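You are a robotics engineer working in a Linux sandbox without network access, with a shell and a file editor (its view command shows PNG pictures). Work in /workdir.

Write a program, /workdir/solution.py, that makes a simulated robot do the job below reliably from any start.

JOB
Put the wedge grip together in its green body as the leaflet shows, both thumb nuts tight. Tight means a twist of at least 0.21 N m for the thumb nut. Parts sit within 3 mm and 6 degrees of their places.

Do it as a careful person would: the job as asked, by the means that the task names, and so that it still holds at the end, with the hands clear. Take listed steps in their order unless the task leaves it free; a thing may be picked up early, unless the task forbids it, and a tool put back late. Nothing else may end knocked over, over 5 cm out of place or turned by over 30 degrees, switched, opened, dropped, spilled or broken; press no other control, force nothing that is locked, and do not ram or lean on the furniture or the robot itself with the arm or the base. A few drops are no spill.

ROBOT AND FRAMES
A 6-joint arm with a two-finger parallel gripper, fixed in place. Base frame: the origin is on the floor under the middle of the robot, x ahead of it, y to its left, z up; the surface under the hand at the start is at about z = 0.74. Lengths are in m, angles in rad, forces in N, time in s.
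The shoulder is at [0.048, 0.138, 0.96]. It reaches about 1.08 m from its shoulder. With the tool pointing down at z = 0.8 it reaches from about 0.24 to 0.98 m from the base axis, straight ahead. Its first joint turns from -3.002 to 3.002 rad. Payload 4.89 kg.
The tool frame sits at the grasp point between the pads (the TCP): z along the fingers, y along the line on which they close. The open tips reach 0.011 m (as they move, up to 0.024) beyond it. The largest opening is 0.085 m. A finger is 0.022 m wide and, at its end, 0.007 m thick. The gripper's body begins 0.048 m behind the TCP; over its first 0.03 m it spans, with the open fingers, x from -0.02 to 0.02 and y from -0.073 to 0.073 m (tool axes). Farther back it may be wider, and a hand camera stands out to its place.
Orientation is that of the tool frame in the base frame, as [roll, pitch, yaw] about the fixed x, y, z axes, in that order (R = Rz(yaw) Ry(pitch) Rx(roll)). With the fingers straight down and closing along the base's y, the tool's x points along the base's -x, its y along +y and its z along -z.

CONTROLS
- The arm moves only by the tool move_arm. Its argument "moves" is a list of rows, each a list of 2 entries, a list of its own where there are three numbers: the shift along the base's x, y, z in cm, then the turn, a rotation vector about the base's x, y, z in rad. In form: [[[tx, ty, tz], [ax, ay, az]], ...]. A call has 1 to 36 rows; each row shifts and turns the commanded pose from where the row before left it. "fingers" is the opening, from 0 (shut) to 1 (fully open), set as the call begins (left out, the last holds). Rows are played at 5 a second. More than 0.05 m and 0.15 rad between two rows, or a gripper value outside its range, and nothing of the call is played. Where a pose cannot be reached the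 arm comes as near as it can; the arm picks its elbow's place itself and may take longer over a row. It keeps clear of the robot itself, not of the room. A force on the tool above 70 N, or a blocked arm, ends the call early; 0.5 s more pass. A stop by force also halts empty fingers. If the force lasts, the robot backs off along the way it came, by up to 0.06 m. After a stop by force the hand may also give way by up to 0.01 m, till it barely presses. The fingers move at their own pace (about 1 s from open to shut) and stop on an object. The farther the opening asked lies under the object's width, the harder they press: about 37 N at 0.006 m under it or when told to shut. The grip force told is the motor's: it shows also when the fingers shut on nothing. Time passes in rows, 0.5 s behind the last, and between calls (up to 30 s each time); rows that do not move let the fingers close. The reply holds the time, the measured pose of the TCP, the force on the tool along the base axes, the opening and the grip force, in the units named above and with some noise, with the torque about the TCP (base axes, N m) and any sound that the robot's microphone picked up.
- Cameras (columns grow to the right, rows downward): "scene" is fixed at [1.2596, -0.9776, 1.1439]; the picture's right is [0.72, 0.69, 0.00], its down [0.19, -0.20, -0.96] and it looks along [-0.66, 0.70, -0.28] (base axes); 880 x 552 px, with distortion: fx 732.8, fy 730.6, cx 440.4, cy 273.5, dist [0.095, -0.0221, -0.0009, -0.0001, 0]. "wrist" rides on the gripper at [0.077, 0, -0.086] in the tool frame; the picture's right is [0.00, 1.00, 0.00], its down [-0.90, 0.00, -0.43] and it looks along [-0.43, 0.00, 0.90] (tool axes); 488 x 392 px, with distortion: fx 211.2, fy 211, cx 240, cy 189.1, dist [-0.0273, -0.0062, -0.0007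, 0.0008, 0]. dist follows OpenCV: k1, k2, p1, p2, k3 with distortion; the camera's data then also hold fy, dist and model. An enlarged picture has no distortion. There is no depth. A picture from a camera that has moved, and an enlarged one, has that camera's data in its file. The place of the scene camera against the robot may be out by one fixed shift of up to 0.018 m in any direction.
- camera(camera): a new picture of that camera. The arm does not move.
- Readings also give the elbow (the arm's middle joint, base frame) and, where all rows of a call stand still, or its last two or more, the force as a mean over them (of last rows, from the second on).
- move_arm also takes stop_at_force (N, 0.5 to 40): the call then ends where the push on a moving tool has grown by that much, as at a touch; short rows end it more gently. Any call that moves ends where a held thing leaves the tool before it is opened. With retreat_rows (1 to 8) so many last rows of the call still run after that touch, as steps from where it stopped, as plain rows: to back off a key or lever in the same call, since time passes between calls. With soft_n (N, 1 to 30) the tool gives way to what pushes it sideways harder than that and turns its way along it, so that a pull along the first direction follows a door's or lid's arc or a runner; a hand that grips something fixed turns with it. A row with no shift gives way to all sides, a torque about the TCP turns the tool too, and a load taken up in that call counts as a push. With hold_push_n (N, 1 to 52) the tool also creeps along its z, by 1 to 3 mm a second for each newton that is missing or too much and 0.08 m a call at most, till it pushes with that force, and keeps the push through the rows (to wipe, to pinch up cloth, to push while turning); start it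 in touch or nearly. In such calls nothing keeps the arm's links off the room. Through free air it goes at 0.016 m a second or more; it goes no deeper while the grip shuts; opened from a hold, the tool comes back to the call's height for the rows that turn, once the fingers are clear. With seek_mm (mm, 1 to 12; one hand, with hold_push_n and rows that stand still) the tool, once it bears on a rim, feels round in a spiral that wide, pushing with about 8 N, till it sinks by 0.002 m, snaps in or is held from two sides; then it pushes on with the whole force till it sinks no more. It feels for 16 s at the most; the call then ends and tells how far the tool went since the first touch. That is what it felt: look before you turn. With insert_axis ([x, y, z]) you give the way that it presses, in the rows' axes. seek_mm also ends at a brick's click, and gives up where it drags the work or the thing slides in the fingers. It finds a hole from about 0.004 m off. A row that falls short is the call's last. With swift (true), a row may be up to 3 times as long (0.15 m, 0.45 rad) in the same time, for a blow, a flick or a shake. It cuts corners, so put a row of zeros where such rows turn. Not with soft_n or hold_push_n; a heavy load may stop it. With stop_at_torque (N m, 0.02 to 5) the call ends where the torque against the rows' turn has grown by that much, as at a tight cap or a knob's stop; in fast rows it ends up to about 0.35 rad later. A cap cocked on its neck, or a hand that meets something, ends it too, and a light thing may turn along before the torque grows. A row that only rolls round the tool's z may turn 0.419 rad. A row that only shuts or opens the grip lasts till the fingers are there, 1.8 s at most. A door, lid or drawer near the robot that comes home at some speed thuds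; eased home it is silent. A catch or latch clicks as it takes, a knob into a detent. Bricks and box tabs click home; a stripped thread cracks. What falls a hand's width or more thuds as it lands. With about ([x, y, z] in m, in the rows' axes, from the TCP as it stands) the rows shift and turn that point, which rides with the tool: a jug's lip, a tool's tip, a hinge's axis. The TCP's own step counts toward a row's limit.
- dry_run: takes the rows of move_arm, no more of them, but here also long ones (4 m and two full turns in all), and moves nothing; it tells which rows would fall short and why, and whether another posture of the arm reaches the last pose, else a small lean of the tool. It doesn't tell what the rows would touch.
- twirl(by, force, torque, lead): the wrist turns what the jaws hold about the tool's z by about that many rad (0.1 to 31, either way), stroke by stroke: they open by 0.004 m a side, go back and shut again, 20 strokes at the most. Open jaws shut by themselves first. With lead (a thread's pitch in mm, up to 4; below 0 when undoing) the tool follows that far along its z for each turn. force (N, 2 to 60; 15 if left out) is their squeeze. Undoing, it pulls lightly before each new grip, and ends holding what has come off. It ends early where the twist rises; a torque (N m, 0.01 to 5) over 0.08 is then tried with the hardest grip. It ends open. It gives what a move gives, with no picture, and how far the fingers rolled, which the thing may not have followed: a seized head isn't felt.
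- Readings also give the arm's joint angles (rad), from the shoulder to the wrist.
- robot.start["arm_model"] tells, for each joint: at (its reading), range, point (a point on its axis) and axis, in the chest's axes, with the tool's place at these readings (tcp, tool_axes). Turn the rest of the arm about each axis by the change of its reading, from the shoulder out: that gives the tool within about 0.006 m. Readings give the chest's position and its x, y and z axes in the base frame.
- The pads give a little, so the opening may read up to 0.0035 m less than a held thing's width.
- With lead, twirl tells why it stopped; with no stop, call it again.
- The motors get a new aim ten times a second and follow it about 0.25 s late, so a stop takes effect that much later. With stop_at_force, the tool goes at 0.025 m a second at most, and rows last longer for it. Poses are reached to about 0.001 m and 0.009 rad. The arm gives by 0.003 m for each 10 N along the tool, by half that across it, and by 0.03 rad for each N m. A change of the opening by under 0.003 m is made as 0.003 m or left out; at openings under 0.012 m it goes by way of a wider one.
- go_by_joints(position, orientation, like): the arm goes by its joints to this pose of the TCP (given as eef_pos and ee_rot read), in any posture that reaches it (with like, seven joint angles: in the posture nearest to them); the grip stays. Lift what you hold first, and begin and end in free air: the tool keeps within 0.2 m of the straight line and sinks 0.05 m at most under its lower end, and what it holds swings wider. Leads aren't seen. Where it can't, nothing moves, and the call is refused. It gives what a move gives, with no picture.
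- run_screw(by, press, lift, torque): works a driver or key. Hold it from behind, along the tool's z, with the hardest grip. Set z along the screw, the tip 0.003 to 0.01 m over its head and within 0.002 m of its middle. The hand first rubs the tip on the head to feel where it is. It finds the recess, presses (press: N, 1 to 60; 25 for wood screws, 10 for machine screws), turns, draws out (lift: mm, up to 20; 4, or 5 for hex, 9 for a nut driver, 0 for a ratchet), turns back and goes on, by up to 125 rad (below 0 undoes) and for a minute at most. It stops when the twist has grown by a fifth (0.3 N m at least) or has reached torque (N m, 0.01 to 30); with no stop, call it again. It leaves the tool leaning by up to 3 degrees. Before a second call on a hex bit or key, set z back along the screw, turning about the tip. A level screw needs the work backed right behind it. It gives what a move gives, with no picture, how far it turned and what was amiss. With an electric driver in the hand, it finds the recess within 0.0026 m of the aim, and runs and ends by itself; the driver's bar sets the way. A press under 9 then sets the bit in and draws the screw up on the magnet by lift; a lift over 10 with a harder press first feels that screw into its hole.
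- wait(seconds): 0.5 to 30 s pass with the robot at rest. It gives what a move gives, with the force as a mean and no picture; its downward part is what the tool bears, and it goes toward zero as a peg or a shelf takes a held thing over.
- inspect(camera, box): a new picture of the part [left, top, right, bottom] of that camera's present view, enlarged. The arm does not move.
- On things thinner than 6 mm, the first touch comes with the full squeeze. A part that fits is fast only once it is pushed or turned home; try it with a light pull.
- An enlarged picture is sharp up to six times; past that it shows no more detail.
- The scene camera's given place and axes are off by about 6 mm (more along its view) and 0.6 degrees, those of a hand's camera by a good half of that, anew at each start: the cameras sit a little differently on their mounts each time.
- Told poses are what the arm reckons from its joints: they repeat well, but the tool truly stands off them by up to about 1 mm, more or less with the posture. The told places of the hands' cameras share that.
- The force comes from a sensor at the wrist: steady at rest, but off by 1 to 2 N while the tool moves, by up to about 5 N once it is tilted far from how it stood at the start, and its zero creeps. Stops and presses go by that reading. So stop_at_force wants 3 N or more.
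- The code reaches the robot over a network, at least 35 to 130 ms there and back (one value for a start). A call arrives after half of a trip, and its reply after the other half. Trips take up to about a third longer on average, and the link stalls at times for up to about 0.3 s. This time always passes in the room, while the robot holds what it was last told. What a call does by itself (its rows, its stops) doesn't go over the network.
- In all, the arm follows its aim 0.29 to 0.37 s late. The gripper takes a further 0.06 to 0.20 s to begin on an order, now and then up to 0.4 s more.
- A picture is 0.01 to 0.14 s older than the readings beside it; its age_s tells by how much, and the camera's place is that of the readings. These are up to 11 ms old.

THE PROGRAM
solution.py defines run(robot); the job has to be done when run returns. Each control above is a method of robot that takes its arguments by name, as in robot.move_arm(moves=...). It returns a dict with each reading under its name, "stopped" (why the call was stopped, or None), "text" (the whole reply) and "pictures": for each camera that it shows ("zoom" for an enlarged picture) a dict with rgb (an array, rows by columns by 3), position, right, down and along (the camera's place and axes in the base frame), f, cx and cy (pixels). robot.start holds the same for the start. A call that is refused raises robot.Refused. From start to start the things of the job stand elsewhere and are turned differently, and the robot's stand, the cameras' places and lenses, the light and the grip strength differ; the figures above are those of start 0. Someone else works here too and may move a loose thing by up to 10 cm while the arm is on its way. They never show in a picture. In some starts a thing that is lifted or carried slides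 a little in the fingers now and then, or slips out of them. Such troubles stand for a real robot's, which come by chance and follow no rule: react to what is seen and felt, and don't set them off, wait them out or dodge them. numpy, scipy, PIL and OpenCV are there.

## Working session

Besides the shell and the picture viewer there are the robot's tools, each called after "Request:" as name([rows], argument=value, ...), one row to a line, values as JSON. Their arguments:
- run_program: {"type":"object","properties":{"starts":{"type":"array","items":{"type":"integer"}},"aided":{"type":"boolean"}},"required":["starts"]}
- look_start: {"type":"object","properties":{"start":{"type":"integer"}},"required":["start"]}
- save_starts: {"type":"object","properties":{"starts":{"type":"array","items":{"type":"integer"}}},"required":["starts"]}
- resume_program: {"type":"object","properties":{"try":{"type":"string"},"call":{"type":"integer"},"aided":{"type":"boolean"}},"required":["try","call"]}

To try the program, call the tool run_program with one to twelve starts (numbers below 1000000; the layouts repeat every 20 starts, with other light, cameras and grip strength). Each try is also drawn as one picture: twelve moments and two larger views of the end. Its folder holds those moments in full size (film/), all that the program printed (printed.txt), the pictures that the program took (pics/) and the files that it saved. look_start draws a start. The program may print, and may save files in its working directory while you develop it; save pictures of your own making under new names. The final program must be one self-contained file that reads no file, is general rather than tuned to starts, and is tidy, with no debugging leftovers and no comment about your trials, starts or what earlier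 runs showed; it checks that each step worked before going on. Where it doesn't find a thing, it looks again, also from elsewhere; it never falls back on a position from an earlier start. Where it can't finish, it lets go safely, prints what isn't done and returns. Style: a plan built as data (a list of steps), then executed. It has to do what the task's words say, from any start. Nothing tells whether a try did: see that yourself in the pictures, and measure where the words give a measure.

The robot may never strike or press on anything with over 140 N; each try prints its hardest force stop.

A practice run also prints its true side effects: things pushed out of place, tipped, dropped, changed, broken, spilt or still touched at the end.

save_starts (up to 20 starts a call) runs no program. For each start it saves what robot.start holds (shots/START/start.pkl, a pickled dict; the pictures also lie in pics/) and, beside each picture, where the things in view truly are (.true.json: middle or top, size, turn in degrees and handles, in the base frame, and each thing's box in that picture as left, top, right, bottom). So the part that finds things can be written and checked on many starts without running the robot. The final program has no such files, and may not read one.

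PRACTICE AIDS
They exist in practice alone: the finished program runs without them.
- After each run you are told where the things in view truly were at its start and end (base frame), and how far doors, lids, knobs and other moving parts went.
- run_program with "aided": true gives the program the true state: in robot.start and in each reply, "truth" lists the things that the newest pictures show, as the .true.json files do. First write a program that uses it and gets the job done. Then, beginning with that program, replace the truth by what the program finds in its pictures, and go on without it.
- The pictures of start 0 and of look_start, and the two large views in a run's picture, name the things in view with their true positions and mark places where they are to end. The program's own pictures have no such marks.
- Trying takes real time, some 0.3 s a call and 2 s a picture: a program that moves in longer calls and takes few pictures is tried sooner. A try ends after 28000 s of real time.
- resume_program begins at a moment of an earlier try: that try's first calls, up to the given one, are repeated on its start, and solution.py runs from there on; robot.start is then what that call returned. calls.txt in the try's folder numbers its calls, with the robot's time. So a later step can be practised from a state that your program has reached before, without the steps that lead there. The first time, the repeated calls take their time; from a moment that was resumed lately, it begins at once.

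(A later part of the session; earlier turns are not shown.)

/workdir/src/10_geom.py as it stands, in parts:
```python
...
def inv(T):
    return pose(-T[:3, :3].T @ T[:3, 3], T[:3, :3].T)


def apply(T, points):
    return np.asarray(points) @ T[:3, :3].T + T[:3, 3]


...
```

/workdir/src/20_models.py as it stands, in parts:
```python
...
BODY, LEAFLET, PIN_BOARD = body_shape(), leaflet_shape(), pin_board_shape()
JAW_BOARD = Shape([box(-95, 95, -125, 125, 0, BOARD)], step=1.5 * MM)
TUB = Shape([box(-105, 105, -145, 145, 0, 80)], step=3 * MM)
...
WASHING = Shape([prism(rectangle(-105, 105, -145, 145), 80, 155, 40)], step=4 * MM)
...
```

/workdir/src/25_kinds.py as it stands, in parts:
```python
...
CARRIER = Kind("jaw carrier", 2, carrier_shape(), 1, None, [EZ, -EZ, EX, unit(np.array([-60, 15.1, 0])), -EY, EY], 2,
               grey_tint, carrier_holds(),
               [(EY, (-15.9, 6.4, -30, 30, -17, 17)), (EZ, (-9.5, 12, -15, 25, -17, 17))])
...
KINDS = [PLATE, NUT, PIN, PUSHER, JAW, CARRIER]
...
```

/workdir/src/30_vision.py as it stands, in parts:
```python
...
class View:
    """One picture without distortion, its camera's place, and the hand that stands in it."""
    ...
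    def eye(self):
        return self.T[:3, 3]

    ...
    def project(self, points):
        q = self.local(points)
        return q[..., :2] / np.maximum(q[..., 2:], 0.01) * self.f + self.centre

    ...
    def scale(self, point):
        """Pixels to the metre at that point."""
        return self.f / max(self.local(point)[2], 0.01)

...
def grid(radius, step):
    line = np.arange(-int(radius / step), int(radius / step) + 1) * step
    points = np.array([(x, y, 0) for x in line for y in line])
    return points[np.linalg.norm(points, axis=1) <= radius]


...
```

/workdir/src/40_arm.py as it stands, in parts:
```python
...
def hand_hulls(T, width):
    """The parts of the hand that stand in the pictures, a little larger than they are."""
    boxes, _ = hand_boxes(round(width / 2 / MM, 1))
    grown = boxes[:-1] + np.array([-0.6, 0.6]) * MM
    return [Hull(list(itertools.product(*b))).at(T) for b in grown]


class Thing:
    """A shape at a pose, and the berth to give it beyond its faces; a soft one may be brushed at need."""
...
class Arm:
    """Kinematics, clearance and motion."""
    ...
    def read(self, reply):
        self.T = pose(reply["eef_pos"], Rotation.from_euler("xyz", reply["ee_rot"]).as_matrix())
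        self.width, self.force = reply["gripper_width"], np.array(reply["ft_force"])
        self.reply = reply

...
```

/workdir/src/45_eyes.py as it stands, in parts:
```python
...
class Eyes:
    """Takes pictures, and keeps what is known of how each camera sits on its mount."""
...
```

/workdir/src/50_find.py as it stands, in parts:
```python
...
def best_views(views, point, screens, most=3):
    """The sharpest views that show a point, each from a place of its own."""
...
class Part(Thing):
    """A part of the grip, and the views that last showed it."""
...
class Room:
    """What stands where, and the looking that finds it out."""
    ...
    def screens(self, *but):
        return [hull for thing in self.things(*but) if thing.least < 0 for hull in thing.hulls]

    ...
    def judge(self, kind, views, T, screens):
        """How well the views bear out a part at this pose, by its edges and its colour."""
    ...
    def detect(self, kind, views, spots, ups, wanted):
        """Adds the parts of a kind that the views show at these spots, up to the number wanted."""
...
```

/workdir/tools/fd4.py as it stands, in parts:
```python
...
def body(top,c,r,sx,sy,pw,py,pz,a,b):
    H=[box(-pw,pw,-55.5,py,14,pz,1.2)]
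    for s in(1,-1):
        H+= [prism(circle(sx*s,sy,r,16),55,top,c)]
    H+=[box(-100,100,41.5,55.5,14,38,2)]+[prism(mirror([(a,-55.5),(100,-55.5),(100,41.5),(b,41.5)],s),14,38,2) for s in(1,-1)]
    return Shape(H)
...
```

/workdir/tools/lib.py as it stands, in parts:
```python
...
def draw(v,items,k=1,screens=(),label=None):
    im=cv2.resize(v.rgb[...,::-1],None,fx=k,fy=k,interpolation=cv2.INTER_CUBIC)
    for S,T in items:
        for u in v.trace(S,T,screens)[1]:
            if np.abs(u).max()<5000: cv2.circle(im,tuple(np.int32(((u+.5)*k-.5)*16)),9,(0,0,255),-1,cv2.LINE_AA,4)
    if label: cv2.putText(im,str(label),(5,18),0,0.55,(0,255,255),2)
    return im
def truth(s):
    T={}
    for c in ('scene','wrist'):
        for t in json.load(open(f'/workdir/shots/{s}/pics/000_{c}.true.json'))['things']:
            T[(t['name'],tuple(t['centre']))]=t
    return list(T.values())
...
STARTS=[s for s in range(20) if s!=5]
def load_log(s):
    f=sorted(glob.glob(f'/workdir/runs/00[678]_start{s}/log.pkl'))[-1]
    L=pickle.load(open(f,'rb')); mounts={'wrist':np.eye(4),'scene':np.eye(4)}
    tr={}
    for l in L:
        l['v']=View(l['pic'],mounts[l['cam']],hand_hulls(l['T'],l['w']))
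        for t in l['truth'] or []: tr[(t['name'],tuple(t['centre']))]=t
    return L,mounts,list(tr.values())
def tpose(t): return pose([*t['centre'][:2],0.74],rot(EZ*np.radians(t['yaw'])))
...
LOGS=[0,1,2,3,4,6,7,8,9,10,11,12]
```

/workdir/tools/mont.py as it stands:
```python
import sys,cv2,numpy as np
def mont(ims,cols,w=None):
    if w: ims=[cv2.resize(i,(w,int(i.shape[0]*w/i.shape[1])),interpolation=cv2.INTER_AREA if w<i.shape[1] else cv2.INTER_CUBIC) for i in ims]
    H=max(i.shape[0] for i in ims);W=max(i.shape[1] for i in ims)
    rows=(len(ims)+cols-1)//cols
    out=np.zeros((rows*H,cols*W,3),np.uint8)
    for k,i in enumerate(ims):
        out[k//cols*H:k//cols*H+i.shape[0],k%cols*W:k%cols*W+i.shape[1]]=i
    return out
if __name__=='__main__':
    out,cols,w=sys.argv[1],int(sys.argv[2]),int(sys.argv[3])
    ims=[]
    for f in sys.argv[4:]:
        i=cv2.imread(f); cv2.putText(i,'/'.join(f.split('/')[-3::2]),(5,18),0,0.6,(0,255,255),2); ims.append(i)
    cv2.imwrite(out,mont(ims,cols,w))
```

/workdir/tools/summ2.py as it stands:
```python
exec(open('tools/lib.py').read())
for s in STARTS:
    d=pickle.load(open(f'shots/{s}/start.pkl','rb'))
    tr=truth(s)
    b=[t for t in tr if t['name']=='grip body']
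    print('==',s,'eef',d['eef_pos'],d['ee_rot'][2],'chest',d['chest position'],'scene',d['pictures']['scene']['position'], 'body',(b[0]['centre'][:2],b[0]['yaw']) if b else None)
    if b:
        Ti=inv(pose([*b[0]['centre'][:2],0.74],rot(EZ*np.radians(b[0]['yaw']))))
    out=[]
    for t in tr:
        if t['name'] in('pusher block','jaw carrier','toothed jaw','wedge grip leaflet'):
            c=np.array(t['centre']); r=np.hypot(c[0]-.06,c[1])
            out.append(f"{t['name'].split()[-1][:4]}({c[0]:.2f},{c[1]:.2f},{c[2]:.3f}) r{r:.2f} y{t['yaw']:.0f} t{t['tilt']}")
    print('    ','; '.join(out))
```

```bash
cd /workdir; ls runs/008_start7 runs/008_start7/pics | head -50; cat runs/008_start7/trace.txt | cut -c1-260; tail -30 runs/008_start7/printed.txt
```

```text
runs/008_start7:
calls.txt
film
film.png
log.pkl
pics
printed.txt
solution.py
trace.txt

runs/008_start7/pics:
000_scene.json
000_scene.png
000_wrist.json
000_wrist.png
001_scene.json
001_scene.png
003_zoom.json
003_zoom.png
006_zoom.json
006_zoom.png
008_zoom.json
008_zoom.png
010_zoom.json
010_zoom.png
013_wrist.json
013_wrist.png
014_zoom.json
014_zoom.png
016_wrist.json
016_wrist.png
017_zoom.json
017_zoom.png
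020_wrist.json
020_wrist.png
021_zoom.json
021_zoom.png
023_wrist.json
023_wrist.png
024_zoom.json
024_zoom.png
027_wrist.json
027_wrist.png
028_zoom.json
028_zoom.png
029_zoom.json
029_zoom.png
030_zoom.json
030_zoom.png
031_zoom.json
    #2 move_arm 5  t 4.2 [591.3, -86.5, 956.4] F [-0.5, 0.3, 0.2] w 0.0851 0.0 
    #4 move_arm 5  t 6.0 [695.9, -129.6, 870.3] F [-0.2, 1.3, 0.4] w 0.0851 0.1 
    #6 move_arm 11  t 8.9 [596.7, -31.1, 935.1] F [0.2, -0.1, -0.1] w 0.0851 0.1 
    #8 move_arm 6  t 10.9 [555.8, -187.4, 871.4] F [-0.6, 0.7, 1.4] w 0.0851 0.1 
  true_cameras [4.3s #9] [-1.0, -0.8, 6.0][0.1, -0.4, 0.2]
    #10 move_arm 13  t 16.0 [589.6, 154.6, 941.0] F [0.1, -0.2, -0.2] w 0.0851 0.0 
    #13 move_arm 13  t 19.4 [639.1, 243.4, 901.4] F [-0.3, 0.0, -0.4] w 0.0851 0.0 
    #16 move_arm 10  t 22.3 [540.6, -98.1, 977.1] F [0.0, 0.5, -0.6] w 0.0851 0.1 
    #19 move_arm 18  t 27.0 [469.2, -130.4, 934.9] F [0.0, -0.2, 0.4] w 0.0851 0.0 
    #22 move_arm 8  t 29.4 [554.7, -391.1, 1053.4] F [-0.5, -0.5, -0.5] w 0.0851 0.1 
    #28 move_arm 13  t 33.1 [516.1, -553.0, 977.5] F [-0.6, 0.0, 0.9] w 0.0851 0.1 
  survey [102.6s #35] pics 25 body [600.2, -100.2, 740.2][-0.1, 0.0, 89.8] leaf [365.4, -134.4, 740.2][0.0, 0.1, 87.9] boards [-1, 1] clutter ['tub', 'washing', 'cloth'] scene True
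      keeper plate [598.0, 105.7, 760.0] up [-0.0, -0.0, 1.0]
      keeper plate [671.9, 102.7, 760.2] up [0.0, 0.0, 1.0]
      thumb nut [588.6, 233.6, 757.7] up [0.0, -0.0, 1.0]
      thumb nut [654.5, 178.3, 757.7] up [-0.0, -0.0, 1.0]
      guide pin [503.1, 159.4, 772.1] up [0.0, -0.0, 1.0]
      guide pin [500.8, 100.4, 772.1] up [0.0, 0.0, 1.0]
      pusher block [478.9, -301.5, 764.0] up [-0.0, -0.0, 1.0]
      toothed jaw [628.9, -502.8, 759.3] up [-0.0, -0.0, 1.0]
      toothed jaw [760.4, -322.9, 760.7] up [-0.0, 0.0, 1.0]
      jaw carrier [566.4, -413.1, 765.1] up [0.0, 0.0, -1.0]
      jaw carrier [295.8, -709.7, 757.2] up [-0.0, -0.0, -1.0]
STEP pusher block # 35
  choose [2.1s #35] cost 2.14 seats False w 21 open 26 rel 35 pick [478.2, -304.1, 778.7][180.0, -30.0, 75.0] end [762.3, -22.7, 772.0][180.0, -30.0, 133.4]
    #36 move_arm 7  t 66.1 [490.0, -329.4, 840.8] F [0.1, -0.1, 0.9] w 0.0851 0.1 
  examine [0.1s #37] True pusher block [477.8, -302.1, 764.2][0.2, -0.3, 75.0] views [25] [0.88] err[-0.2, -0.1, -0.8] yaw 75.0 tilt 0
  choose [1.7s #37] cost 2.16 seats False w 21 open 26 rel 35 pick [476.6, -306.8, 782.4][-179.8, -30.3, 74.9] end [763.7, -24.2, 775.4][180.0, -30.0, 133.4]
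    #38 move_arm 6 {'fingers': 0.305} t 71.0 [490.1, -329.5, 840.9] F [-0.2, -0.2, 0.6] w 0.0265 0.1 
    #39 move_arm 30  t 77.7 [468.3, -336.4, 834.5] F [-0.1, 0.0, 1.9] w 0.0265 0.1 
  examine [3.8s #40] True pusher block [478.3, -302.7, 765.6][0.4, 0.3, 75.2] views [25, 26] [0.78, 0.67] err[0.3, -0.7, 0.6] yaw 75.0 tilt 0
  choose [1.9s #40] cost 2.10 seats False w 21 open 26 rel 35 pick [476.1, -311.4, 781.3][-179.5, -29.7, 74.9] end [766.7, -27.3, 772.9][180.0, -30.0, 133.4]
    #41 move_arm 2  t 84.6 [467.8, -340.9, 833.5] F [-0.1, 0.8, 1.8] w 0.0265 0.0 
    #42 move_arm 2  t 85.6 [469.1, -340.0, 833.4] F [-0.4, 0.7, 1.3] w 0.0265 0.0 
    #43 move_arm 16 {'stop_at_force': 6} t 89.5 [475.0, -312.6, 782.1] F [-0.4, -0.2, 2.0] w 0.0265 0.0 
    #44 move_arm 2  t 90.6 [475.6, -311.9, 780.6] F [-0.3, 0.3, 2.3] w 0.0265 0.0 
    #45 move_arm 2  t 91.6 [475.4, -311.9, 782.0] F [-0.7, 0.1, 1.5] w 0.0265 0.1 
    #46 move_arm 2  t 92.7 [475.9, -311.0, 780.5] F [-0.5, 0.3, 2.1] w 0.0265 0.2 
    #47 move_arm 2  t 93.8 [476.7, -311.6, 781.6] F [-0.9, 0.3, 1.5] w 0.0265 0.0 
    #48 move_arm 4 {'fingers': 0.0} t 95.6 [476.5, -311.5, 781.5] F [-2.1, 1.3, 1.7] w 0.0209 40.1 
    #49 move_arm 9 {'stop_at_force': 25} t 98.1 [476.5, -311.7, 811.4] F [-0.6, 0.8, -5.4] w 0.0209 39.9 
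  take [7.7s #49] cost 2.10 seats False w 21 open 26 rel 35 pick [476.1, -311.4, 781.3][-179.5, -29.7, 74.9] end [766.7, -27.3, 772.9][180.0, -30.0, 133.4]
    #50 move_arm 20  t 103.0 [765.2, -28.6, 797.4] F [0.0, 1.2, -4.3] w 0.0209 39.6 
  look_at_grip [0.4s #52] grip [-1.4, 0.7, 17.9][179.8, -30.0, 0.6] views [27, 28] [0.71, 0.86] err[1.4, -0.4, 0.2] yaw 133.0 tilt 1
    #53 move_arm 2  t 104.6 [763.6, -28.5, 792.5] F [-0.1, 0.7, -4.5] w 0.0209 39.0 
    #54 move_arm 12 {'stop_at_force': 4} t 106.7 [763.5, -27.8, 773.8] F [0.1, 1.3, -4.4] w 0.0209 39.8 stopped in row 7: the force on the tool changed by as much as was asked; the commanded pose now lies on the row's line, as far along as the tool got
    #55 move_arm 3 {'fingers': 0.41} t 108.3 [763.4, -27.9, 773.7] F [-0.1, 1.2, 1.3] w 0.0353 0.0 
    #56 move_arm 8 {'stop_at_force': 12} t 110.6 [771.8, -37.7, 795.6] F [-0.1, 1.4, 0.4] w 0.0353 0.1 
    #57 move_arm 2  t 111.7 [781.8, -47.8, 821.4] F [-0.4, 1.1, 0.3] w 0.0353 0.1 
  set_down [0.7s #57] 
  choose [0.3s #57] cost 0.48 seats True w 21 open 35 rel 29 pick [758.7, -21.7, 790.2][-180.0, -0.0, 133.3] end [569.7, -100.1, 805.7][179.9, 0.0, 89.8]
    #58 move_arm 5  t 113.7 [821.5, -85.4, 834.7] F [-0.8, 1.4, 0.5] w 0.0353 0.0 
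  examine [0.0s #59] True pusher block [757.9, -20.9, 756.6][-0.6, 0.8, 133.5] views [29] [0.83] err[0.9, 0.1, -0.4] yaw 134.0 tilt 0
    #60 move_arm 5  t 115.5 [756.2, -21.1, 849.6] F [0.0, -0.5, 0.1] w 0.0353 0.1 
  examine [0.1s #61] True pusher block [758.0, -21.3, 756.6][0.2, 0.4, 133.5] views [29, 30] [0.79, 0.87] err[1.0, -0.3, -0.4] yaw 134.0 tilt 0
    #62 move_arm 2  t 116.7 [757.7, -20.7, 849.5] F [-0.3, -0.1, 0.4] w 0.0353 0.0 
    #63 move_arm 16 {'stop_at_force': 6} t 120.6 [757.9, -20.8, 790.8] F [0.1, 0.0, 0.2] w 0.0353 0.1 
    #64 move_arm 2  t 121.7 [757.8, -20.6, 788.7] F [0.1, -0.3, 0.4] w 0.0353 0.1 
    #65 move_arm 2  t 122.7 [757.8, -20.7, 788.8] F [-0.3, 0.2, 0.9] w 0.0353 0.0 
    #66 move_arm 2  t 123.8 [757.6, -21.7, 789.8] F [0.4, -0.1, 0.3] w 0.0353 0.1 
    #67 move_arm 2  t 124.8 [758.5, -20.9, 788.9] F [0.2, -0.5, 0.0] w 0.0353 0.1 
    #68 move_arm 5 {'fingers': 0.0} t 127.1 [758.5, -20.9, 788.9] F [-0.5, 0.0, 2.6] w 0.0209 39.7 
    #69 move_arm 9 {'stop_at_force': 25} t 129.6 [758.4, -21.0, 819.1] F [-0.3, 0.0, -6.8] w 0.0209 39.4 
  take [0.3s #69] cost 0.48 seats True w 21 open 35 rel 29 pick [757.9, -21.0, 789.2][-179.8, 0.4, 133.5] end [569.7, -100.1, 805.7][179.9, 0.0, 89.8]
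    #70 move_arm 14  t 133.2 [569.1, -100.3, 843.0] F [0.0, -0.6, -6.2] w 0.0209 39.6 
  reckon_body [0.1s #71] [600.1, -100.2, 740.1][-0.1, 0.0, 89.7] 0.81
  look_at_grip [0.5s #73] grip [1.0, 0.5, 31.9][179.7, -0.9, -179.7] views [32, 33] [0.53, 0.81] err[0.5, 0.7, 0.1] yaw 90.0 tilt 1
    #74 move_arm 3  t 135.3 [568.5, -100.9, 831.8] F [0.2, -0.1, -5.8] w 0.0209 39.5 
    #75 move_arm 2  t 136.3 [568.5, -100.8, 831.7] F [0.1, 0.2, -6.0] w 0.0209 40.2 
    #76 move_arm 2  t 137.4 [568.9, -99.9, 831.7] F [-0.1, -0.1, -5.9] w 0.0209 40.2 
    #77 move_arm 2  t 138.5 [569.5, -101.3, 832.5] F [0.2, 0.4, -6.2] w 0.0209 39.6 
  reckon_body [0.1s #78] [600.3, -100.3, 740.2][-0.1, 0.0, 89.8] 0.84
  look_at_grip [0.6s #80] grip [1.0, 0.6, 31.8][179.8, -0.7, -179.9] views [35, 36] [0.73, 0.78] err[0.4, 0.1, -0.3] yaw 90.0 tilt 1
    #81 move_arm 2  t 140.4 [568.7, -101.0, 831.4] F [-0.2, -0.1, -6.2] w 0.0209 39.8 
    #82 move_arm 2  t 141.5 [569.0, -100.4, 831.6] F [-0.3, -0.3, -6.2] w 0.0209 40.2 
    #83 move_arm 2  t 142.6 [569.3, -101.2, 832.6] F [0.0, -0.1, -6.4] w 0.0209 40.2 
    #84 move_arm 2  t 143.6 [569.5, -100.2, 831.6] F [-0.1, -0.8, -5.9] w 0.0209 40.2 
  reckon_body [0.1s #85] [600.4, -100.1, 740.0][-0.1, 0.0, 89.8] 0.83
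  look_at_grip [0.6s #87] grip [1.0, 0.8, 32.0][179.8, -0.7, -179.9] views [38, 39] [0.69, 0.77] err[1.4, 0.4, -0.4] yaw 90.0 tilt 0
    #88 move_arm 2  t 145.6 [568.2, -100.9, 831.9] F [0.2, -0.5, -5.8] w 0.0209 40.0 
    #89 move_arm 2  t 146.6 [569.6, -100.3, 831.7] F [-0.1, -0.4, -6.1] w 0.0209 39.7 
    #90 move_arm 2  t 147.7 [568.5, -100.9, 831.9] F [0.0, -0.3, -6.0] w 0.0209 40.2 
    #91 move_arm 2  t 148.8 [569.7, -100.4, 831.8] F [-0.1, -0.5, -6.2] w 0.0209 40.3 
  reckon_body [0.1s #92] [600.4, -100.1, 739.8][-0.1, 0.0, 89.8] 0.84
  look_at_grip [0.6s #94] grip [1.1, 0.9, 32.2][179.9, -0.7, -179.9] views [41, 42] [0.72, 0.76] err[0.6, 0.2, -0.4] yaw 90.0 tilt 0
    #95 move_arm 2  t 150.7 [568.4, -100.9, 831.9] F [0.3, -0.4, -6.6] w 0.0209 39.5 
    #96 move_arm 2  t 151.8 [568.9, -100.2, 831.8] F [0.1, -0.1, -6.2] w 0.0209 39.2 
    #97 move_arm 2  t 152.8 [568.7, -101.1, 831.8] F [-0.5, -0.4, -5.7] w 0.0209 39.6 
    #98 move_arm 2  t 153.9 [569.2, -100.0, 831.8] F [-0.4, -0.6, -6.0] w 0.0209 39.9 
    #99 move_arm 2  t 155.0 [568.7, -101.3, 831.8] F [-0.4, -0.2, -6.2] w 0.0209 39.1 
    #100 move_arm 2  t 156.1 [569.2, -100.1, 832.0] F [-0.5, -0.4, -6.1] w 0.0209 39.5 
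    #101 move_arm 2  t 157.1 [569.2, -100.1, 832.1] F [-0.2, 0.0, -5.7] w 0.0209 39.6 
    #102 move_arm 2  t 158.2 [568.8, -101.2, 832.0] F [-0.5, 0.2, -6.3] w 0.0209 39.4 
    #103 move_arm 9 {'stop_at_force': 8} t 160.7 [568.5, -100.9, 805.0] F [0.3, 0.0, -5.1] w 0.0209 39.0 stopped in row 9: the force on the tool changed by as much as was asked; the commanded pose now lies on the row's line, as far along as the tool got
  insert [3.0s #103] height 0.0
    #104 move_arm 3 {'fingers': 0.34} t 162.3 [568.5, -100.9, 805.0] F [-0.4, -0.6, 0.6] w 0.0295 0.1 
    #105 move_arm 8 {'stop_at_force': 12} t 164.6 [568.0, -99.8, 830.4] F [-0.3, -0.5, -0.4] w 0.0295 0.1 
    #106 move_arm 3  t 165.8 [568.5, -100.1, 860.7] F [0.0, 0.1, -0.1] w 0.0295 0.0 
  SEAT pusher block off [-0.3, 0.4, 0.0] deg 0.1 views [43, 44] err[0.4, -0.3, -0.2] yaw 90.0 tilt 0
Traceback (most recent call last):
  File "solution.py", line 1742, in run
    try: _run(_Robot(robot))
         ~~~~^^^^^^^^^^^^^^^
  File "solution.py", line 1638, in run
    while left and fitter.do(left[0]):
                   ~~~~~~~~~^^^^^^^^^
  File "solution.py", line 1732, in _do2
    return _do(self, step)
  File "solution.py", line 1605, in do
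    self.fit_part(step)
    ~~~~~~~~~~~~~^^^^^^
  File "solution.py", line 1579, in fit_part
    return self.check_seat(step, part)
           ~~~~~~~~~~~~~~~^^^^^^^^^^^^
  File "solution.py", line 1722, in _cs2
    try: return _cs(self, step, part)
                ~~~^^^^^^^^^^^^^^^^^^
  File "solution.py", line 1536, in check_seat
    views = [room.close_view(part)] + [self.eyes.take("scene", block(pose(part.middle), [0.04] * 3))] * self.eyes.scene_true
                                      ~~~~~~~~~~~~~~~~~~~~~~~~~~~~~~~~~~~~~~~~~~~~~~~~~~~~~~~~~~~~~~~~^~~~~~~~~~~~~~~~~~~~~~
TypeError: can't multiply sequence by non-int of type 'numpy.bool'
```

```bash
cd /workdir; cat > tools/show.py <<'EOF'
# usage: show.py RUN id id ...   -> /tmp/v.png : pictures of a try with the fits drawn in
exec(open('/workdir/tools/lib.py').read())
KN={k.name:k for k in KINDS}
def load(run):
    d=sorted(glob.glob(f'/workdir/runs/{run}*'))[-1]
    L=pickle.load(open(d+'/log.pkl','rb'))
    return L
def view(l):
    if 'v' not in l:
        pic=dict(l['pic']); pic['rgb']=cv2.imdecode(pic['rgb'],1)
        l['v']=View(pic,l['mount'].copy(),hand_hulls(l['T'],l['w']))
    return l['v']
def items_of(L,i,room=False):
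    l=L[i]; it=[(KN[n].shape,T) for n,T in l.get('fits',[])[-1:]]
    if room or not it:
        r=next((m['room'] for m in L[i:] if 'room' in m),None)
        if r:
            it+=[(BODY,r['body'])]+[(KN[n].shape,T) for n,T,s in r['parts']]
            if r['leaflet'] is not None: it.append((LEAFLET,r['leaflet']))
            it+=[({-1:JAW_BOARD,1:PIN_BOARD}[k],T) for k,T in r['boards'].items()]
    return it
if __name__=='__main__':
    L=load(sys.argv[1]); ims=[]
    for a in sys.argv[2:]:
        i=int(a.rstrip('rn')); v=view(L[i])
        im=draw(v,[] if a.endswith('n') else items_of(L,i,a.endswith('r')),1,label=f"{i} {L[i]['cam']} {L[i]['tag']}")
        ims.append(im)
    n=len(ims); cols=1 if n==1 else 2 if n<=4 else 3; W=1000 if n==1 else 700 if n<=4 else 520; H=int(W*0.8)
    out=np.zeros((H*((n+cols-1)//cols),W*cols,3),np.uint8)
    for j,im in enumerate(ims):
        k=min(W/im.shape[1],H/im.shape[0]); im=cv2.resize(im,None,fx=k,fy=k,interpolation=cv2.INTER_AREA)[:H,:W]
        out[j//cols*H:j//cols*H+im.shape[0],j%cols*W:j%cols*W+im.shape[1]]=im
    cv2.imwrite('/tmp/v.png',out)
EOF
python tools/show.py 008_start7 14 19 26 32 33 43; cat runs/008_start7/calls.txt | head -3; python tools/summ2.py 2>/dev/null | grep -A14 -i "^7\b\|start 7" | head -30
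```

```text
1 0.1 s camera
2 4.2 s move_arm
3 4.3 s inspect
```

View /tmp/v.png

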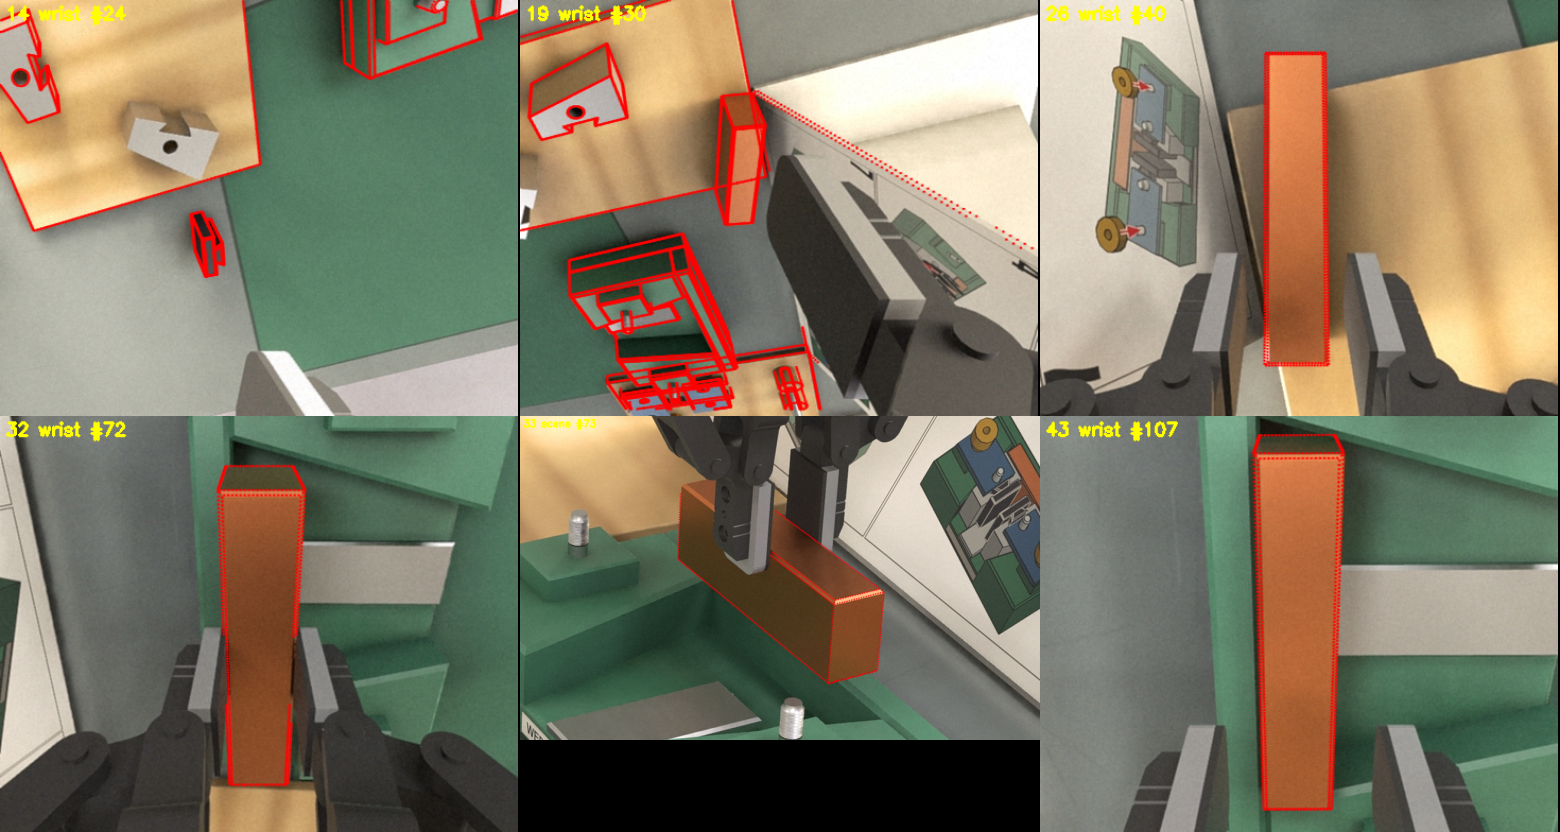

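```bash
cd /workdir; cat > tools/replay.py <<'EOF'
# builds a Room from a try's log, for offline work
exec(open('/workdir/tools/show.py').read().split("if __name__")[0])
class FakeRobot:
    def __init__(s,start): s.start=start
def start_of(run):
    d=sorted(glob.glob(f'/workdir/runs/{run}*'))[-1]; n=int(d.split('start')[-1].split('_')[0])%20
    return pickle.load(open(f'/workdir/shots/{n}/start.pkl','rb'))
def room_at(run,i=None):
    L=load(run); st=start_of(run); rb=FakeRobot(st); arm=Arm(rb); eyes=Eyes(rb,arm); room=Room(arm,eyes)
    if i is None: i=next(j for j,l in enumerate(L) if 'room' in l)
    r=next(m['room'] for m in L[i:] if 'room' in m)
    room.body=Thing(BODY,r['body']); arm.table=r['table']; room.grey=r['grey']
    if r['leaflet'] is not None: room.leaflet=Thing(LEAFLET,r['leaflet'],.001)
    room.boards={k:Thing({-1:JAW_BOARD,1:PIN_BOARD}[k],T,.0005) for k,T in r['boards'].items()}
    if 'tub' in r['clutter']: room.clutter.update(tub=Thing(TUB,r['clutter']['tub'],.005),washing=Thing(WASHING,r['clutter']['tub'],soft=True))
    for n,T,s in r['parts']:
        p=Part(KN[n],T); p.seat=s; room.parts.append(p)
    wm=[l['mount'] for l in L[:i+1] if l['cam']=='wrist'][-1]; eyes.mounts['wrist'][:]=wm
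    for l in L[:i+1]:
        if l['cam']=='wrist': l['mount']=wm
    return L,room,i
EOF
cat > /tmp/a.py <<'EOF'
exec(open('/workdir/tools/replay.py').read())
L,room,i=room_at('008_start7')
views=[view(l) for l in L[:i+1] if l['cam']=='wrist']
room.parts=[p for p in room.parts if p.kind is not CARRIER]
B=room.body.T
spots = apply(B, (-0.08, 0, 0)) + grid(0.62, 0.004)
spots = spots[np.abs((spots - B[:3, 3]) @ B[:3, 1]) < 0.38]
loc=room.locate
def loc2(kind,v,spot,*a):
    t=time.time(); r=loc(kind,v,spot,*a); print('locate',spot,round(r[0],2),r[1][:3,3],r[1][2,:3].round(2),len(v),round(time.time()-t,1)); return r
room.locate=loc2
t=time.time(); room.detect(CARRIER,views,spots,CARRIER.ups[:2],2); print(time.time()-t)
print([(t['name'],t['centre'],t['yaw'],t['tilt']) for l in L for t in l['truth'] if 'carrier' in t['name']][:4])
EOF
python /tmp/a.py
```

```text
locate [ 0.5679 -0.4122  0.7476] 0.79 [ 0.5665 -0.4103  0.7651] [ 0. -0. -1.] 3 0.6
locate [ 0.6519 -0.3362  0.7476] 0.66 [ 0.6504 -0.3329  0.7651] [ 0. -0.  1.] 3 0.7
locate [ 0.2319 -0.1482  0.7402] 0.59 [ 0.2263 -0.1428  0.7649] [0.27 0.01 0.96] 1 1.0
locate [ 0.2999 -0.7042  0.7402] 0.74 [ 0.295  -0.7124  0.7572] [-0. -0. -1.] 1 0.2
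locate [ 0.4679 -0.2722  0.7476] 0.45 [ 0.4624 -0.2786  0.7633] [ 0.15 -0.1   0.98] 2 2.1
locate [0.4679 0.2558 0.7402] 0.4 [0.4775 0.2515 0.7599] [-0.28  0.07 -0.96] 1 1.0
37.16036009788513
[('jaw carrier', [0.565, -0.413, 0.765], -93.0, 180), ('jaw carrier', [0.652, -0.334, 0.765], -32.0, 0), ('jaw carrier', [0.565, -0.413, 0.765], -93.0, 180), ('jaw carrier', [0.652, -0.334, 0.765], -32.0, 0)]
```

```bash
cd /workdir; cat >> /tmp/a.py <<'EOF'
ims=[]
for p in ([0.295,-0.7124,0.7572],[0.6504,-0.3329,0.7651],[0.2263,-0.1428,0.7649]):
    p=np.array(p); sc=room.screens(*[q for q in room.parts if q.kind is CARRIER])
    vs=best_views(views,p,sc); s,T=loc(CARRIER,vs,p,.012,CARRIER.ups[:2],sc)
    for v in vs:
        u=v.project(p); r=int(v.scale(p)*.06); im=draw(v,[(CARRIER.shape,T)],3)
        im=cv2.getRectSubPix(im,(6*r,6*r),tuple((u*3).astype(float))); im=cv2.resize(im,(380,380)); cv2.putText(im,f"{room.judge(CARRIER,[v],T,sc):.2f} {v.scale(p):.0f}",(5,18),0,.6,(0,255,255),2); ims.append(im)
while len(ims)%3: ims.append(ims[0]*0)
cv2.imwrite('/tmp/v.png',np.vstack([np.hstack(ims[i:i+3]) for i in range(0,len(ims),3)]))
EOF
sed -i 's/^t=time.time(); room.detect.*//' /tmp/a.py; python /tmp/a.py >/dev/null
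```

```text
(no output)
```

View /tmp/v.png

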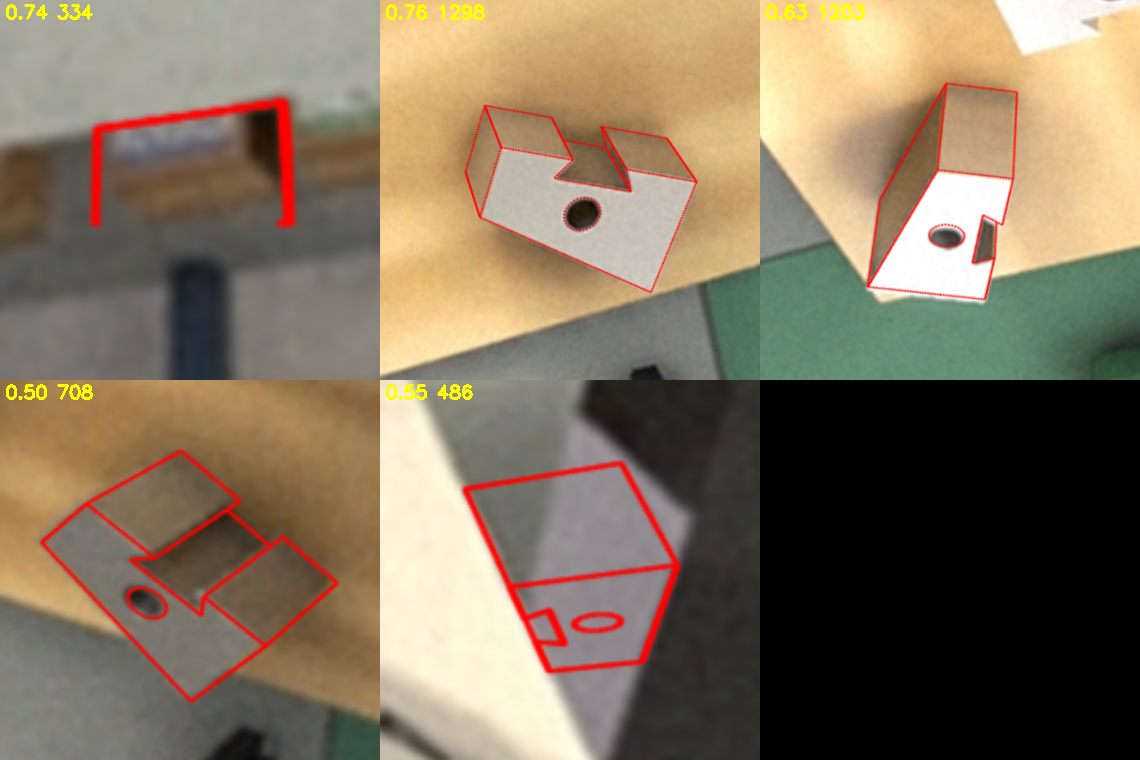

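```bash
cd /workdir; cat > /tmp/b.py <<'EOF'
exec(open('/workdir/tools/lib.py').read())
import collections
D=collections.defaultdict(list)
for s in STARTS:
    tr=truth(s)
    try:
        if s in LOGS and s!=7: tr=tr+load_log(s)[2]
    except Exception as e: pass
    B=tpose([t for t in tr if t['name']=='grip body'][0]); seen=set()
    for t in tr:
        p=apply(inv(B),t['centre'])*1000
        key=(t['name'],tuple((p/20).round()))
        if key in seen: continue
        seen.add(key); D[t['name']].append((s,int(p[0]),int(p[1]),round(np.hypot(*t['centre'][:2]),2)))
for n,v in D.items():
    a=np.array(v); print(n,len(v),'x',a[:,1].min(),a[:,1].max(),'y',a[:,2].min(),a[:,2].max(),'r',a[:,3].min(),a[:,3].max())
for n in ('jaw carrier','toothed jaw','pusher block'): print(n,[x[1:3] for x in D[n]])
EOF
python /tmp/b.py
```

```text
Traceback (most recent call last):
  File "/tmp/b.py", line 9, in <module>
    B=tpose([t for t in tr if t['name']=='grip body'][0]); seen=set()
            ~~~~~~~~~~~~~~~~~~~~~~~~~~~~~~~~~~~~~~~~~^^^
IndexError: list index out of range
```

```bash
cd /workdir; sed -i "s/    B=tpose(\[t for t in tr if t\['name'\]=='grip body'\]\[0\]); seen=set()/    bs=[t for t in tr if t['name']=='grip body']\n    if not bs: print('no body',s,[t['name'] for t in tr]); continue\n    B=tpose(bs[0]); seen=set()/" /tmp/b.py; python /tmp/b.py
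```

```text
no body 13 ['pusher block', 'jaw carrier', 'toothed jaw', 'jaw carrier', 'toothed jaw', 'guide pin', 'keeper plate', 'guide pin', 'keeper plate', 'thumb nut', 'thumb nut', 'wedge grip leaflet', 'jaw board']
no body 14 ['pusher block', 'jaw carrier', 'toothed jaw', 'jaw carrier', 'toothed jaw', 'guide pin', 'keeper plate', 'guide pin', 'keeper plate', 'thumb nut', 'thumb nut', 'wedge grip leaflet', 'jaw board']
no body 15 ['pusher block', 'jaw carrier', 'toothed jaw', 'jaw carrier', 'toothed jaw', 'guide pin', 'keeper plate', 'guide pin', 'keeper plate', 'thumb nut', 'thumb nut', 'wedge grip leaflet']
no body 16 ['pusher block', 'jaw carrier', 'toothed jaw', 'jaw carrier', 'toothed jaw', 'guide pin', 'keeper plate', 'guide pin', 'keeper plate', 'thumb nut', 'thumb nut', 'blue t-shirt', 'laundry tub']
pusher block 15 x -408.0 -79.0 y -68.0 251.0 r 0.57 0.89
jaw carrier 30 x -435.0 56.0 y -149.0 253.0 r 0.53 0.96
toothed jaw 30 x -426.0 -95.0 y -187.0 299.0 r 0.53 1.06
guide pin 30 x 194.0 261.0 y 87.0 115.0 r 0.5 0.66
keeper plate 30 x 199.0 206.0 y -81.0 17.0 r 0.6 0.82
thumb nut 30 x 279.0 333.0 y -63.0 36.0 r 0.58 0.82
blue t-shirt 14 x 483.0 484.0 y 59.0 60.0 r 0.59 0.77
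laundry tub 13 x 487.0 488.0 y 53.0 55.0 r 0.59 0.77
pin board 14 x 252.0 257.0 y -2.0 23.0 r 0.59 0.75
grip body 15 x 0.0 0.0 y 0.0 0.0 r 0.61 0.78
wedge grip leaflet 14 x -35.0 42.0 y 233.0 272.0 r 0.35 0.53
jaw board 12 x -283.0 -255.0 y -14.0 10.0 r 0.72 0.88
yellow duster 11 x -535.0 -534.0 y -48.0 -47.0 r 0.94 1.08
folded blue t-shirt 1 x -359.0 -359.0 y -103.0 -103.0 r 0.9 0.9
structural nut 1 x -110.0 -110.0 y -220.0 -220.0 r 0.91 0.91
jaw carrier [(-312, 10), (56, 108), (-316, 11), (-219, -104), (-313, 20), (-238, -76), (-322, 9), (-395, -137), (-312, 21), (-237, -77), (-326, 24), (-260, -132), (-313, 33), (-234, -53), (-313, 20), (-435, 93), (-313, 21), (-425, 50), (-312, 21), (-413, 14), (-342, -14), (-330, 183), (-312, 21), (-273, -67), (-336, -7), (-329, -82), (-342, 0), (-301, 253), (-335, 1), (-386, -149)]
toothed jaw [(-277, -166), (-239, 187), (-352, 73), (-294, 79), (-241, 196), (-426, -13), (-111, 96), (-256, -72), (-397, 63), (-258, 299), (-217, 65), (-386, -146), (-221, -160), (-402, -29), (-130, 25), (-165, 153), (-255, -101), (-280, 95), (-234, -127), (-296, -162), (-340, -187), (-178, 53), (-248, -159), (-385, -137), (-419, 16), (-183, 75), (-336, 69), (-386, -74), (-95, 131), (-309, -112)]
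pusher block [(-408, 60), (-327, 181), (-136, 81), (-198, 24), (-79, 105), (-301, 251), (-202, 120), (-386, -68), (-171, 64), (-122, 61), (-304, 83), (-219, 123), (-318, 121), (-192, 33), (-349, 211)]
```

```bash
cd /workdir; cat > solution.py <<'EOF'
import numpy as np
def run(robot):
    Z=[[0,0,0],[0,0,0]]
    aim=np.array(robot.start['eef_pos'])*1000
    def mv(d,n=1,rest=1,**k):
        nonlocal aim
        d=np.array(d,float); aim=aim+d
        o=robot.move_arm(moves=[[list(d/10/n),[0,0,0]]]*n+[Z]*rest,**k)
        return np.array(o['eef_pos'])*1000-aim
    mv([60,-200,-200],8)
    f=open('out.txt','w')
    def p(*a): print(*a,file=f)
    for ax in (1,0):
        e=np.eye(3)[ax]
        p('small',ax,[round(float(mv(e*s)[ax]),1) for s in [.2]*12+[-.2]*12])
        for size in (1,2,4,10):
            p('step',ax,size,[round(float(mv(e*s*size)[ax]),1) for s in [1,1,1,-1,-1,-1,1,-1]])
        p('rest',ax,[round(float(mv(e*s*4,1,r)[ax]),1) for s,r in [(1,0),(0,1),(0,4),(-1,0),(0,1),(0,4)]])
        for amp in (1,2):
          r=[]
          for k in range(8):
            d=e*(.3 if k<4 else -.3); aim=aim+d
            o=robot.move_arm(moves=[[list((d+amp*e)/10),[0,0,0]],[list(-1.7*amp*e/10),[0,0,0]],[list(1.1*amp*e/10),[0,0,0]],[list(-.4*amp*e/10),[0,0,0]]])
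            r.append(round(float(o['eef_pos'][ax]*1000-aim[ax]),1))
          p('dither',ax,amp,r)
    for k in range(4):
        p('down',np.round(mv([0,0,-20],5),1).tolist(),np.round(mv([0,0,-10],3,stop_at_force=8),1).tolist(),np.round(mv([3,3*(-1)**k,30],3),1).tolist())
    f.close()
EOF
```

```text
(no output)
```

Request:
run_program(starts=[7], aided=true)

```text
start 7: the program ran to its end; ended at 202 s after 169 calls; force stops 0; side effects: none; picture: runs/009_start7/film.png
truly, at the start (base frame, m): pusher block middle [0.478, -0.302, 0.765], turned 75.0 degrees; jaw carrier middle [0.565, -0.413, 0.765], turned -93.0 degrees; toothed jaw middle [0.759, -0.322, 0.759], turned 83.0 degrees; jaw carrier middle [0.652, -0.334, 0.765], turned -32.0 degrees; toothed jaw middle [0.628, -0.502, 0.759], turned 129.0 degrees; guide pin middle [0.499, 0.1, 0.773], turned 88.0 degrees; keeper plate middle [0.671, 0.103, 0.76], turned -92.0 degrees; guide pin middle [0.502, 0.16, 0.773], turned 88.0 degrees; keeper plate middle [0.597, 0.106, 0.76], turned 88.0 degrees; thumb nut middle [0.654, 0.179, 0.758], turned 56.0 degrees; thumb nut middle [0.588, 0.233, 0.758], turned -11.0 degrees; pin board middle [0.592, 0.156, 0.754], turned 88.0 degrees; grip body middle [0.599, -0.1, 0.774], turned 90.0 degrees; wedge grip leaflet middle [0.365, -0.135, 0.873], turned 88.0 degrees; blue t-shirt middle [0.539, 0.383, 0.79], its own corners (two of the hem, then the upper outer ends) [[0.497, 0.287, 0.746], [0.515, 0.318, 0.745], [0.579, 0.287, 0.774], [0.565, 0.288, 0.748]], the middle of its top edge [0.56, 0.439, 0.825], 12% lying open; laundry tub middle [0.545, 0.388, 0.78], turned 90.0 degrees
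truly, at the end (base frame, m): pusher block middle [0.478, -0.302, 0.765], turned 75.0 degrees; jaw carrier middle [0.565, -0.413, 0.765], turned -93.0 degrees; toothed jaw middle [0.759, -0.322, 0.759], turned 83.0 degrees; jaw carrier middle [0.652, -0.334, 0.765], turned -32.0 degrees; toothed jaw middle [0.628, -0.502, 0.759], turned 129.0 degrees; guide pin middle [0.499, 0.1, 0.773], turned 88.0 degrees; keeper plate middle [0.671, 0.103, 0.76], turned -92.0 degrees; guide pin middle [0.502, 0.16, 0.773], turned 88.0 degrees; keeper plate middle [0.597, 0.106, 0.76], turned 88.0 degrees; thumb nut middle [0.654, 0.179, 0.758], turned 56.0 degrees; thumb nut middle [0.588, 0.233, 0.758], turned -11.0 degrees; grip body middle [0.599, -0.1, 0.774], turned 90.0 degrees; jaw board middle [0.58, -0.356, 0.744], turned 87.0 degrees; wedge grip leaflet middle [0.365, -0.135, 0.873], turned 88.0 degrees; pin board middle [0.592, 0.156, 0.754], turned 88.0 degrees
```

```bash
cd /workdir; cat $(ls -d runs/* | tail -1)/out.txt
```

```text
small 1 [0.3, 0.1, -0.1, 0.3, 0.1, -0.1, 0.3, 0.1, 0.9, 0.7, 0.5, 0.3, 0.5, 0.7, 0.9, 1.1, 0.4, 0.6, 0.8, 1.0, 0.7, -0.2, -0.0, 0.2]
step 1 1 [0.2, 0.7, 0.5, 0.7, 0.8, 0.4, 0.1, 0.1]
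step 1 2 [0.8, -0.0, 0.4, -0.2, 0.6, 0.3, 0.9, 0.6]
step 1 4 [0.1, 0.3, -0.1, 0.6, 0.4, 0.5, 0.2, 0.2]
step 1 10 [0.2, 0.5, 0.0, 0.3, 0.1, 0.6, 0.5, 0.2]
rest 1 [-0.2, -0.3, -0.3, 0.4, 0.6, 0.5]
dither 1 1 [0.3, 0.1, -0.1, 0.6, 0.8, 0.0, 0.3, 0.6]
dither 1 2 [0.5, 0.2, 0.2, 0.2, 0.5, 0.7, 1.0, 0.3]
small 0 [-0.4, -0.6, -0.0, -0.2, -0.4, -0.6, -0.5, 0.3, 0.2, -0.0, -0.3, -0.4, -0.2, -0.1, 0.2, 0.3, 0.6, -0.0, 0.2, 0.4, 0.6, 0.3, 0.5, -0.2]
step 0 1 [-0.3, 0.1, -0.3, -0.0, 0.2, -0.5, -0.2, -0.3]
step 0 2 [0.1, 0.3, 0.5, 0.2, -0.1, -0.6, -0.0, -0.4]
step 0 4 [0.1, -0.4, 0.4, -0.4, -0.0, 0.2, -0.0, -0.2]
step 0 10 [0.2, -0.7, -0.2, -0.0, -0.2, 0.1, -0.3, 0.3]
rest 0 [0.1, 0.1, 0.1, -0.1, -0.2, -0.2]
dither 0 1 [0.3, 0.0, 0.0, -0.1, 0.2, 0.4, -0.4, 0.1]
dither 0 2 [0.5, 0.3, 0.3, -0.2, 0.4, 0.4, -0.3, 0.3]
down [0.2, 0.6, 0.4] [0.2, -0.3, 10.0] [0.3, 0.9, 9.3]
down [0.4, 0.6, 9.4] [0.2, 0.9, 10.5] [-0.2, 0.2, 9.8]
down [-0.4, 0.5, 9.5] [-0.1, 0.5, 10.3] [0.1, 0.7, 9.6]
down [0.2, 0.8, 9.5] [0.3, 0.8, 10.4] [-0.7, 0.6, 9.6]
```

```bash
cd /workdir; tail -14 runs/009_start7/calls.txt; cat runs/009_start7/printed.txt | head; sed -n 100,110p runs/008_start7/calls.txt
```

```text
156 181.4 s move_arm
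157 182.9 s move_arm
158 184.8 s move_arm
159 186.0 s move_arm
160 187.4 s move_arm
161 189.3 s move_arm
162 190.8 s move_arm
163 192.2 s move_arm
164 194.1 s move_arm
165 195.6 s move_arm
166 197.0 s move_arm
167 198.9 s move_arm
168 200.4 s move_arm
169 201.8 s move_arm
100 156.1 s move_arm
101 157.1 s move_arm
102 158.2 s move_arm
103 160.7 s move_arm
104 162.3 s move_arm
105 164.6 s move_arm
106 165.8 s move_arm
107 165.9 s inspect
108 166.0 s inspect
```

```bash
cd /workdir; cat > solution.py <<'EOF'
def run(robot):
    Z=[[0,0,0],[0,0,0]]
    print(robot.start['eef_pos'],robot.start['ft_force'])
    for k in range(2):
        o=robot.move_arm(moves=[[[0,0,-1/3],[0,0,0]]]*3+[Z],stop_at_force=8)
        print(o['eef_pos'],o['ft_force'],o['stopped'])
EOF
```

```text
(no output)
```

Request:
resume_program(try="009_start7", call=158)

```text
start 7: the program ran to its end; ended at 187 s after 2 calls; force stops 0; side effects: wg body is still touched; picture: runs/010_start7/film.png
truly, at the start (base frame, m): pusher block middle [0.478, -0.302, 0.765], turned 75.0 degrees; jaw carrier middle [0.565, -0.413, 0.765], turned -93.0 degrees; toothed jaw middle [0.759, -0.322, 0.759], turned 83.0 degrees; jaw carrier middle [0.652, -0.334, 0.765], turned -32.0 degrees; toothed jaw middle [0.628, -0.502, 0.759], turned 129.0 degrees; guide pin middle [0.499, 0.1, 0.773], turned 88.0 degrees; keeper plate middle [0.671, 0.103, 0.76], turned -92.0 degrees; guide pin middle [0.502, 0.16, 0.773], turned 88.0 degrees; keeper plate middle [0.597, 0.106, 0.76], turned 88.0 degrees; thumb nut middle [0.654, 0.179, 0.758], turned 56.0 degrees; thumb nut middle [0.588, 0.233, 0.758], turned -11.0 degrees; pin board middle [0.592, 0.156, 0.754], turned 88.0 degrees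; grip body middle [0.599, -0.1, 0.774], turned 90.0 degrees; wedge grip leaflet middle [0.365, -0.135, 0.873], turned 88.0 degrees; blue t-shirt middle [0.539, 0.383, 0.79], its own corners (two of the hem, then the upper outer ends) [[0.497, 0.287, 0.746], [0.515, 0.318, 0.745], [0.579, 0.287, 0.774], [0.565, 0.288, 0.748]], the middle of its top edge [0.56, 0.439, 0.825], 12% lying open; laundry tub middle [0.545, 0.388, 0.78], turned 90.0 degrees
truly, at the end (base frame, m): pusher block middle [0.478, -0.302, 0.765], turned 75.0 degrees; jaw carrier middle [0.565, -0.413, 0.765], turned -93.0 degrees; toothed jaw middle [0.759, -0.322, 0.759], turned 83.0 degrees; jaw carrier middle [0.652, -0.334, 0.765], turned -32.0 degrees; toothed jaw middle [0.628, -0.502, 0.759], turned 129.0 degrees; guide pin middle [0.499, 0.1, 0.773], turned 88.0 degrees; keeper plate middle [0.671, 0.103, 0.76], turned -92.0 degrees; guide pin middle [0.502, 0.16, 0.773], turned 88.0 degrees; keeper plate middle [0.597, 0.106, 0.76], turned 88.0 degrees; thumb nut middle [0.654, 0.179, 0.758], turned 56.0 degrees; thumb nut middle [0.588, 0.233, 0.758], turned -11.0 degrees; grip body middle [0.599, -0.1, 0.774], turned 90.0 degrees; jaw board middle [0.58, -0.356, 0.744], turned 87.0 degrees; wedge grip leaflet middle [0.365, -0.135, 0.873], turned 88.0 degrees; pin board middle [0.592, 0.156, 0.754], turned 88.0 degrees
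[0.6306, -0.1241, 0.8018] [-0.1, 0.0, 1.8]
[0.6304, -0.1249, 0.8014] [-0.1, 0.7, 1.4] stopped in row 3: the force on the tool changed by as much as was asked; the commanded pose now lies on the row's line, as far along as the tool got
[0.6303, -0.1254, 0.8012] [0.6, -0.9, 2.6] stopped in row 3: the force on the tool changed by as much as was asked; the commanded pose now lies on the row's line, as far along as the tool got
```

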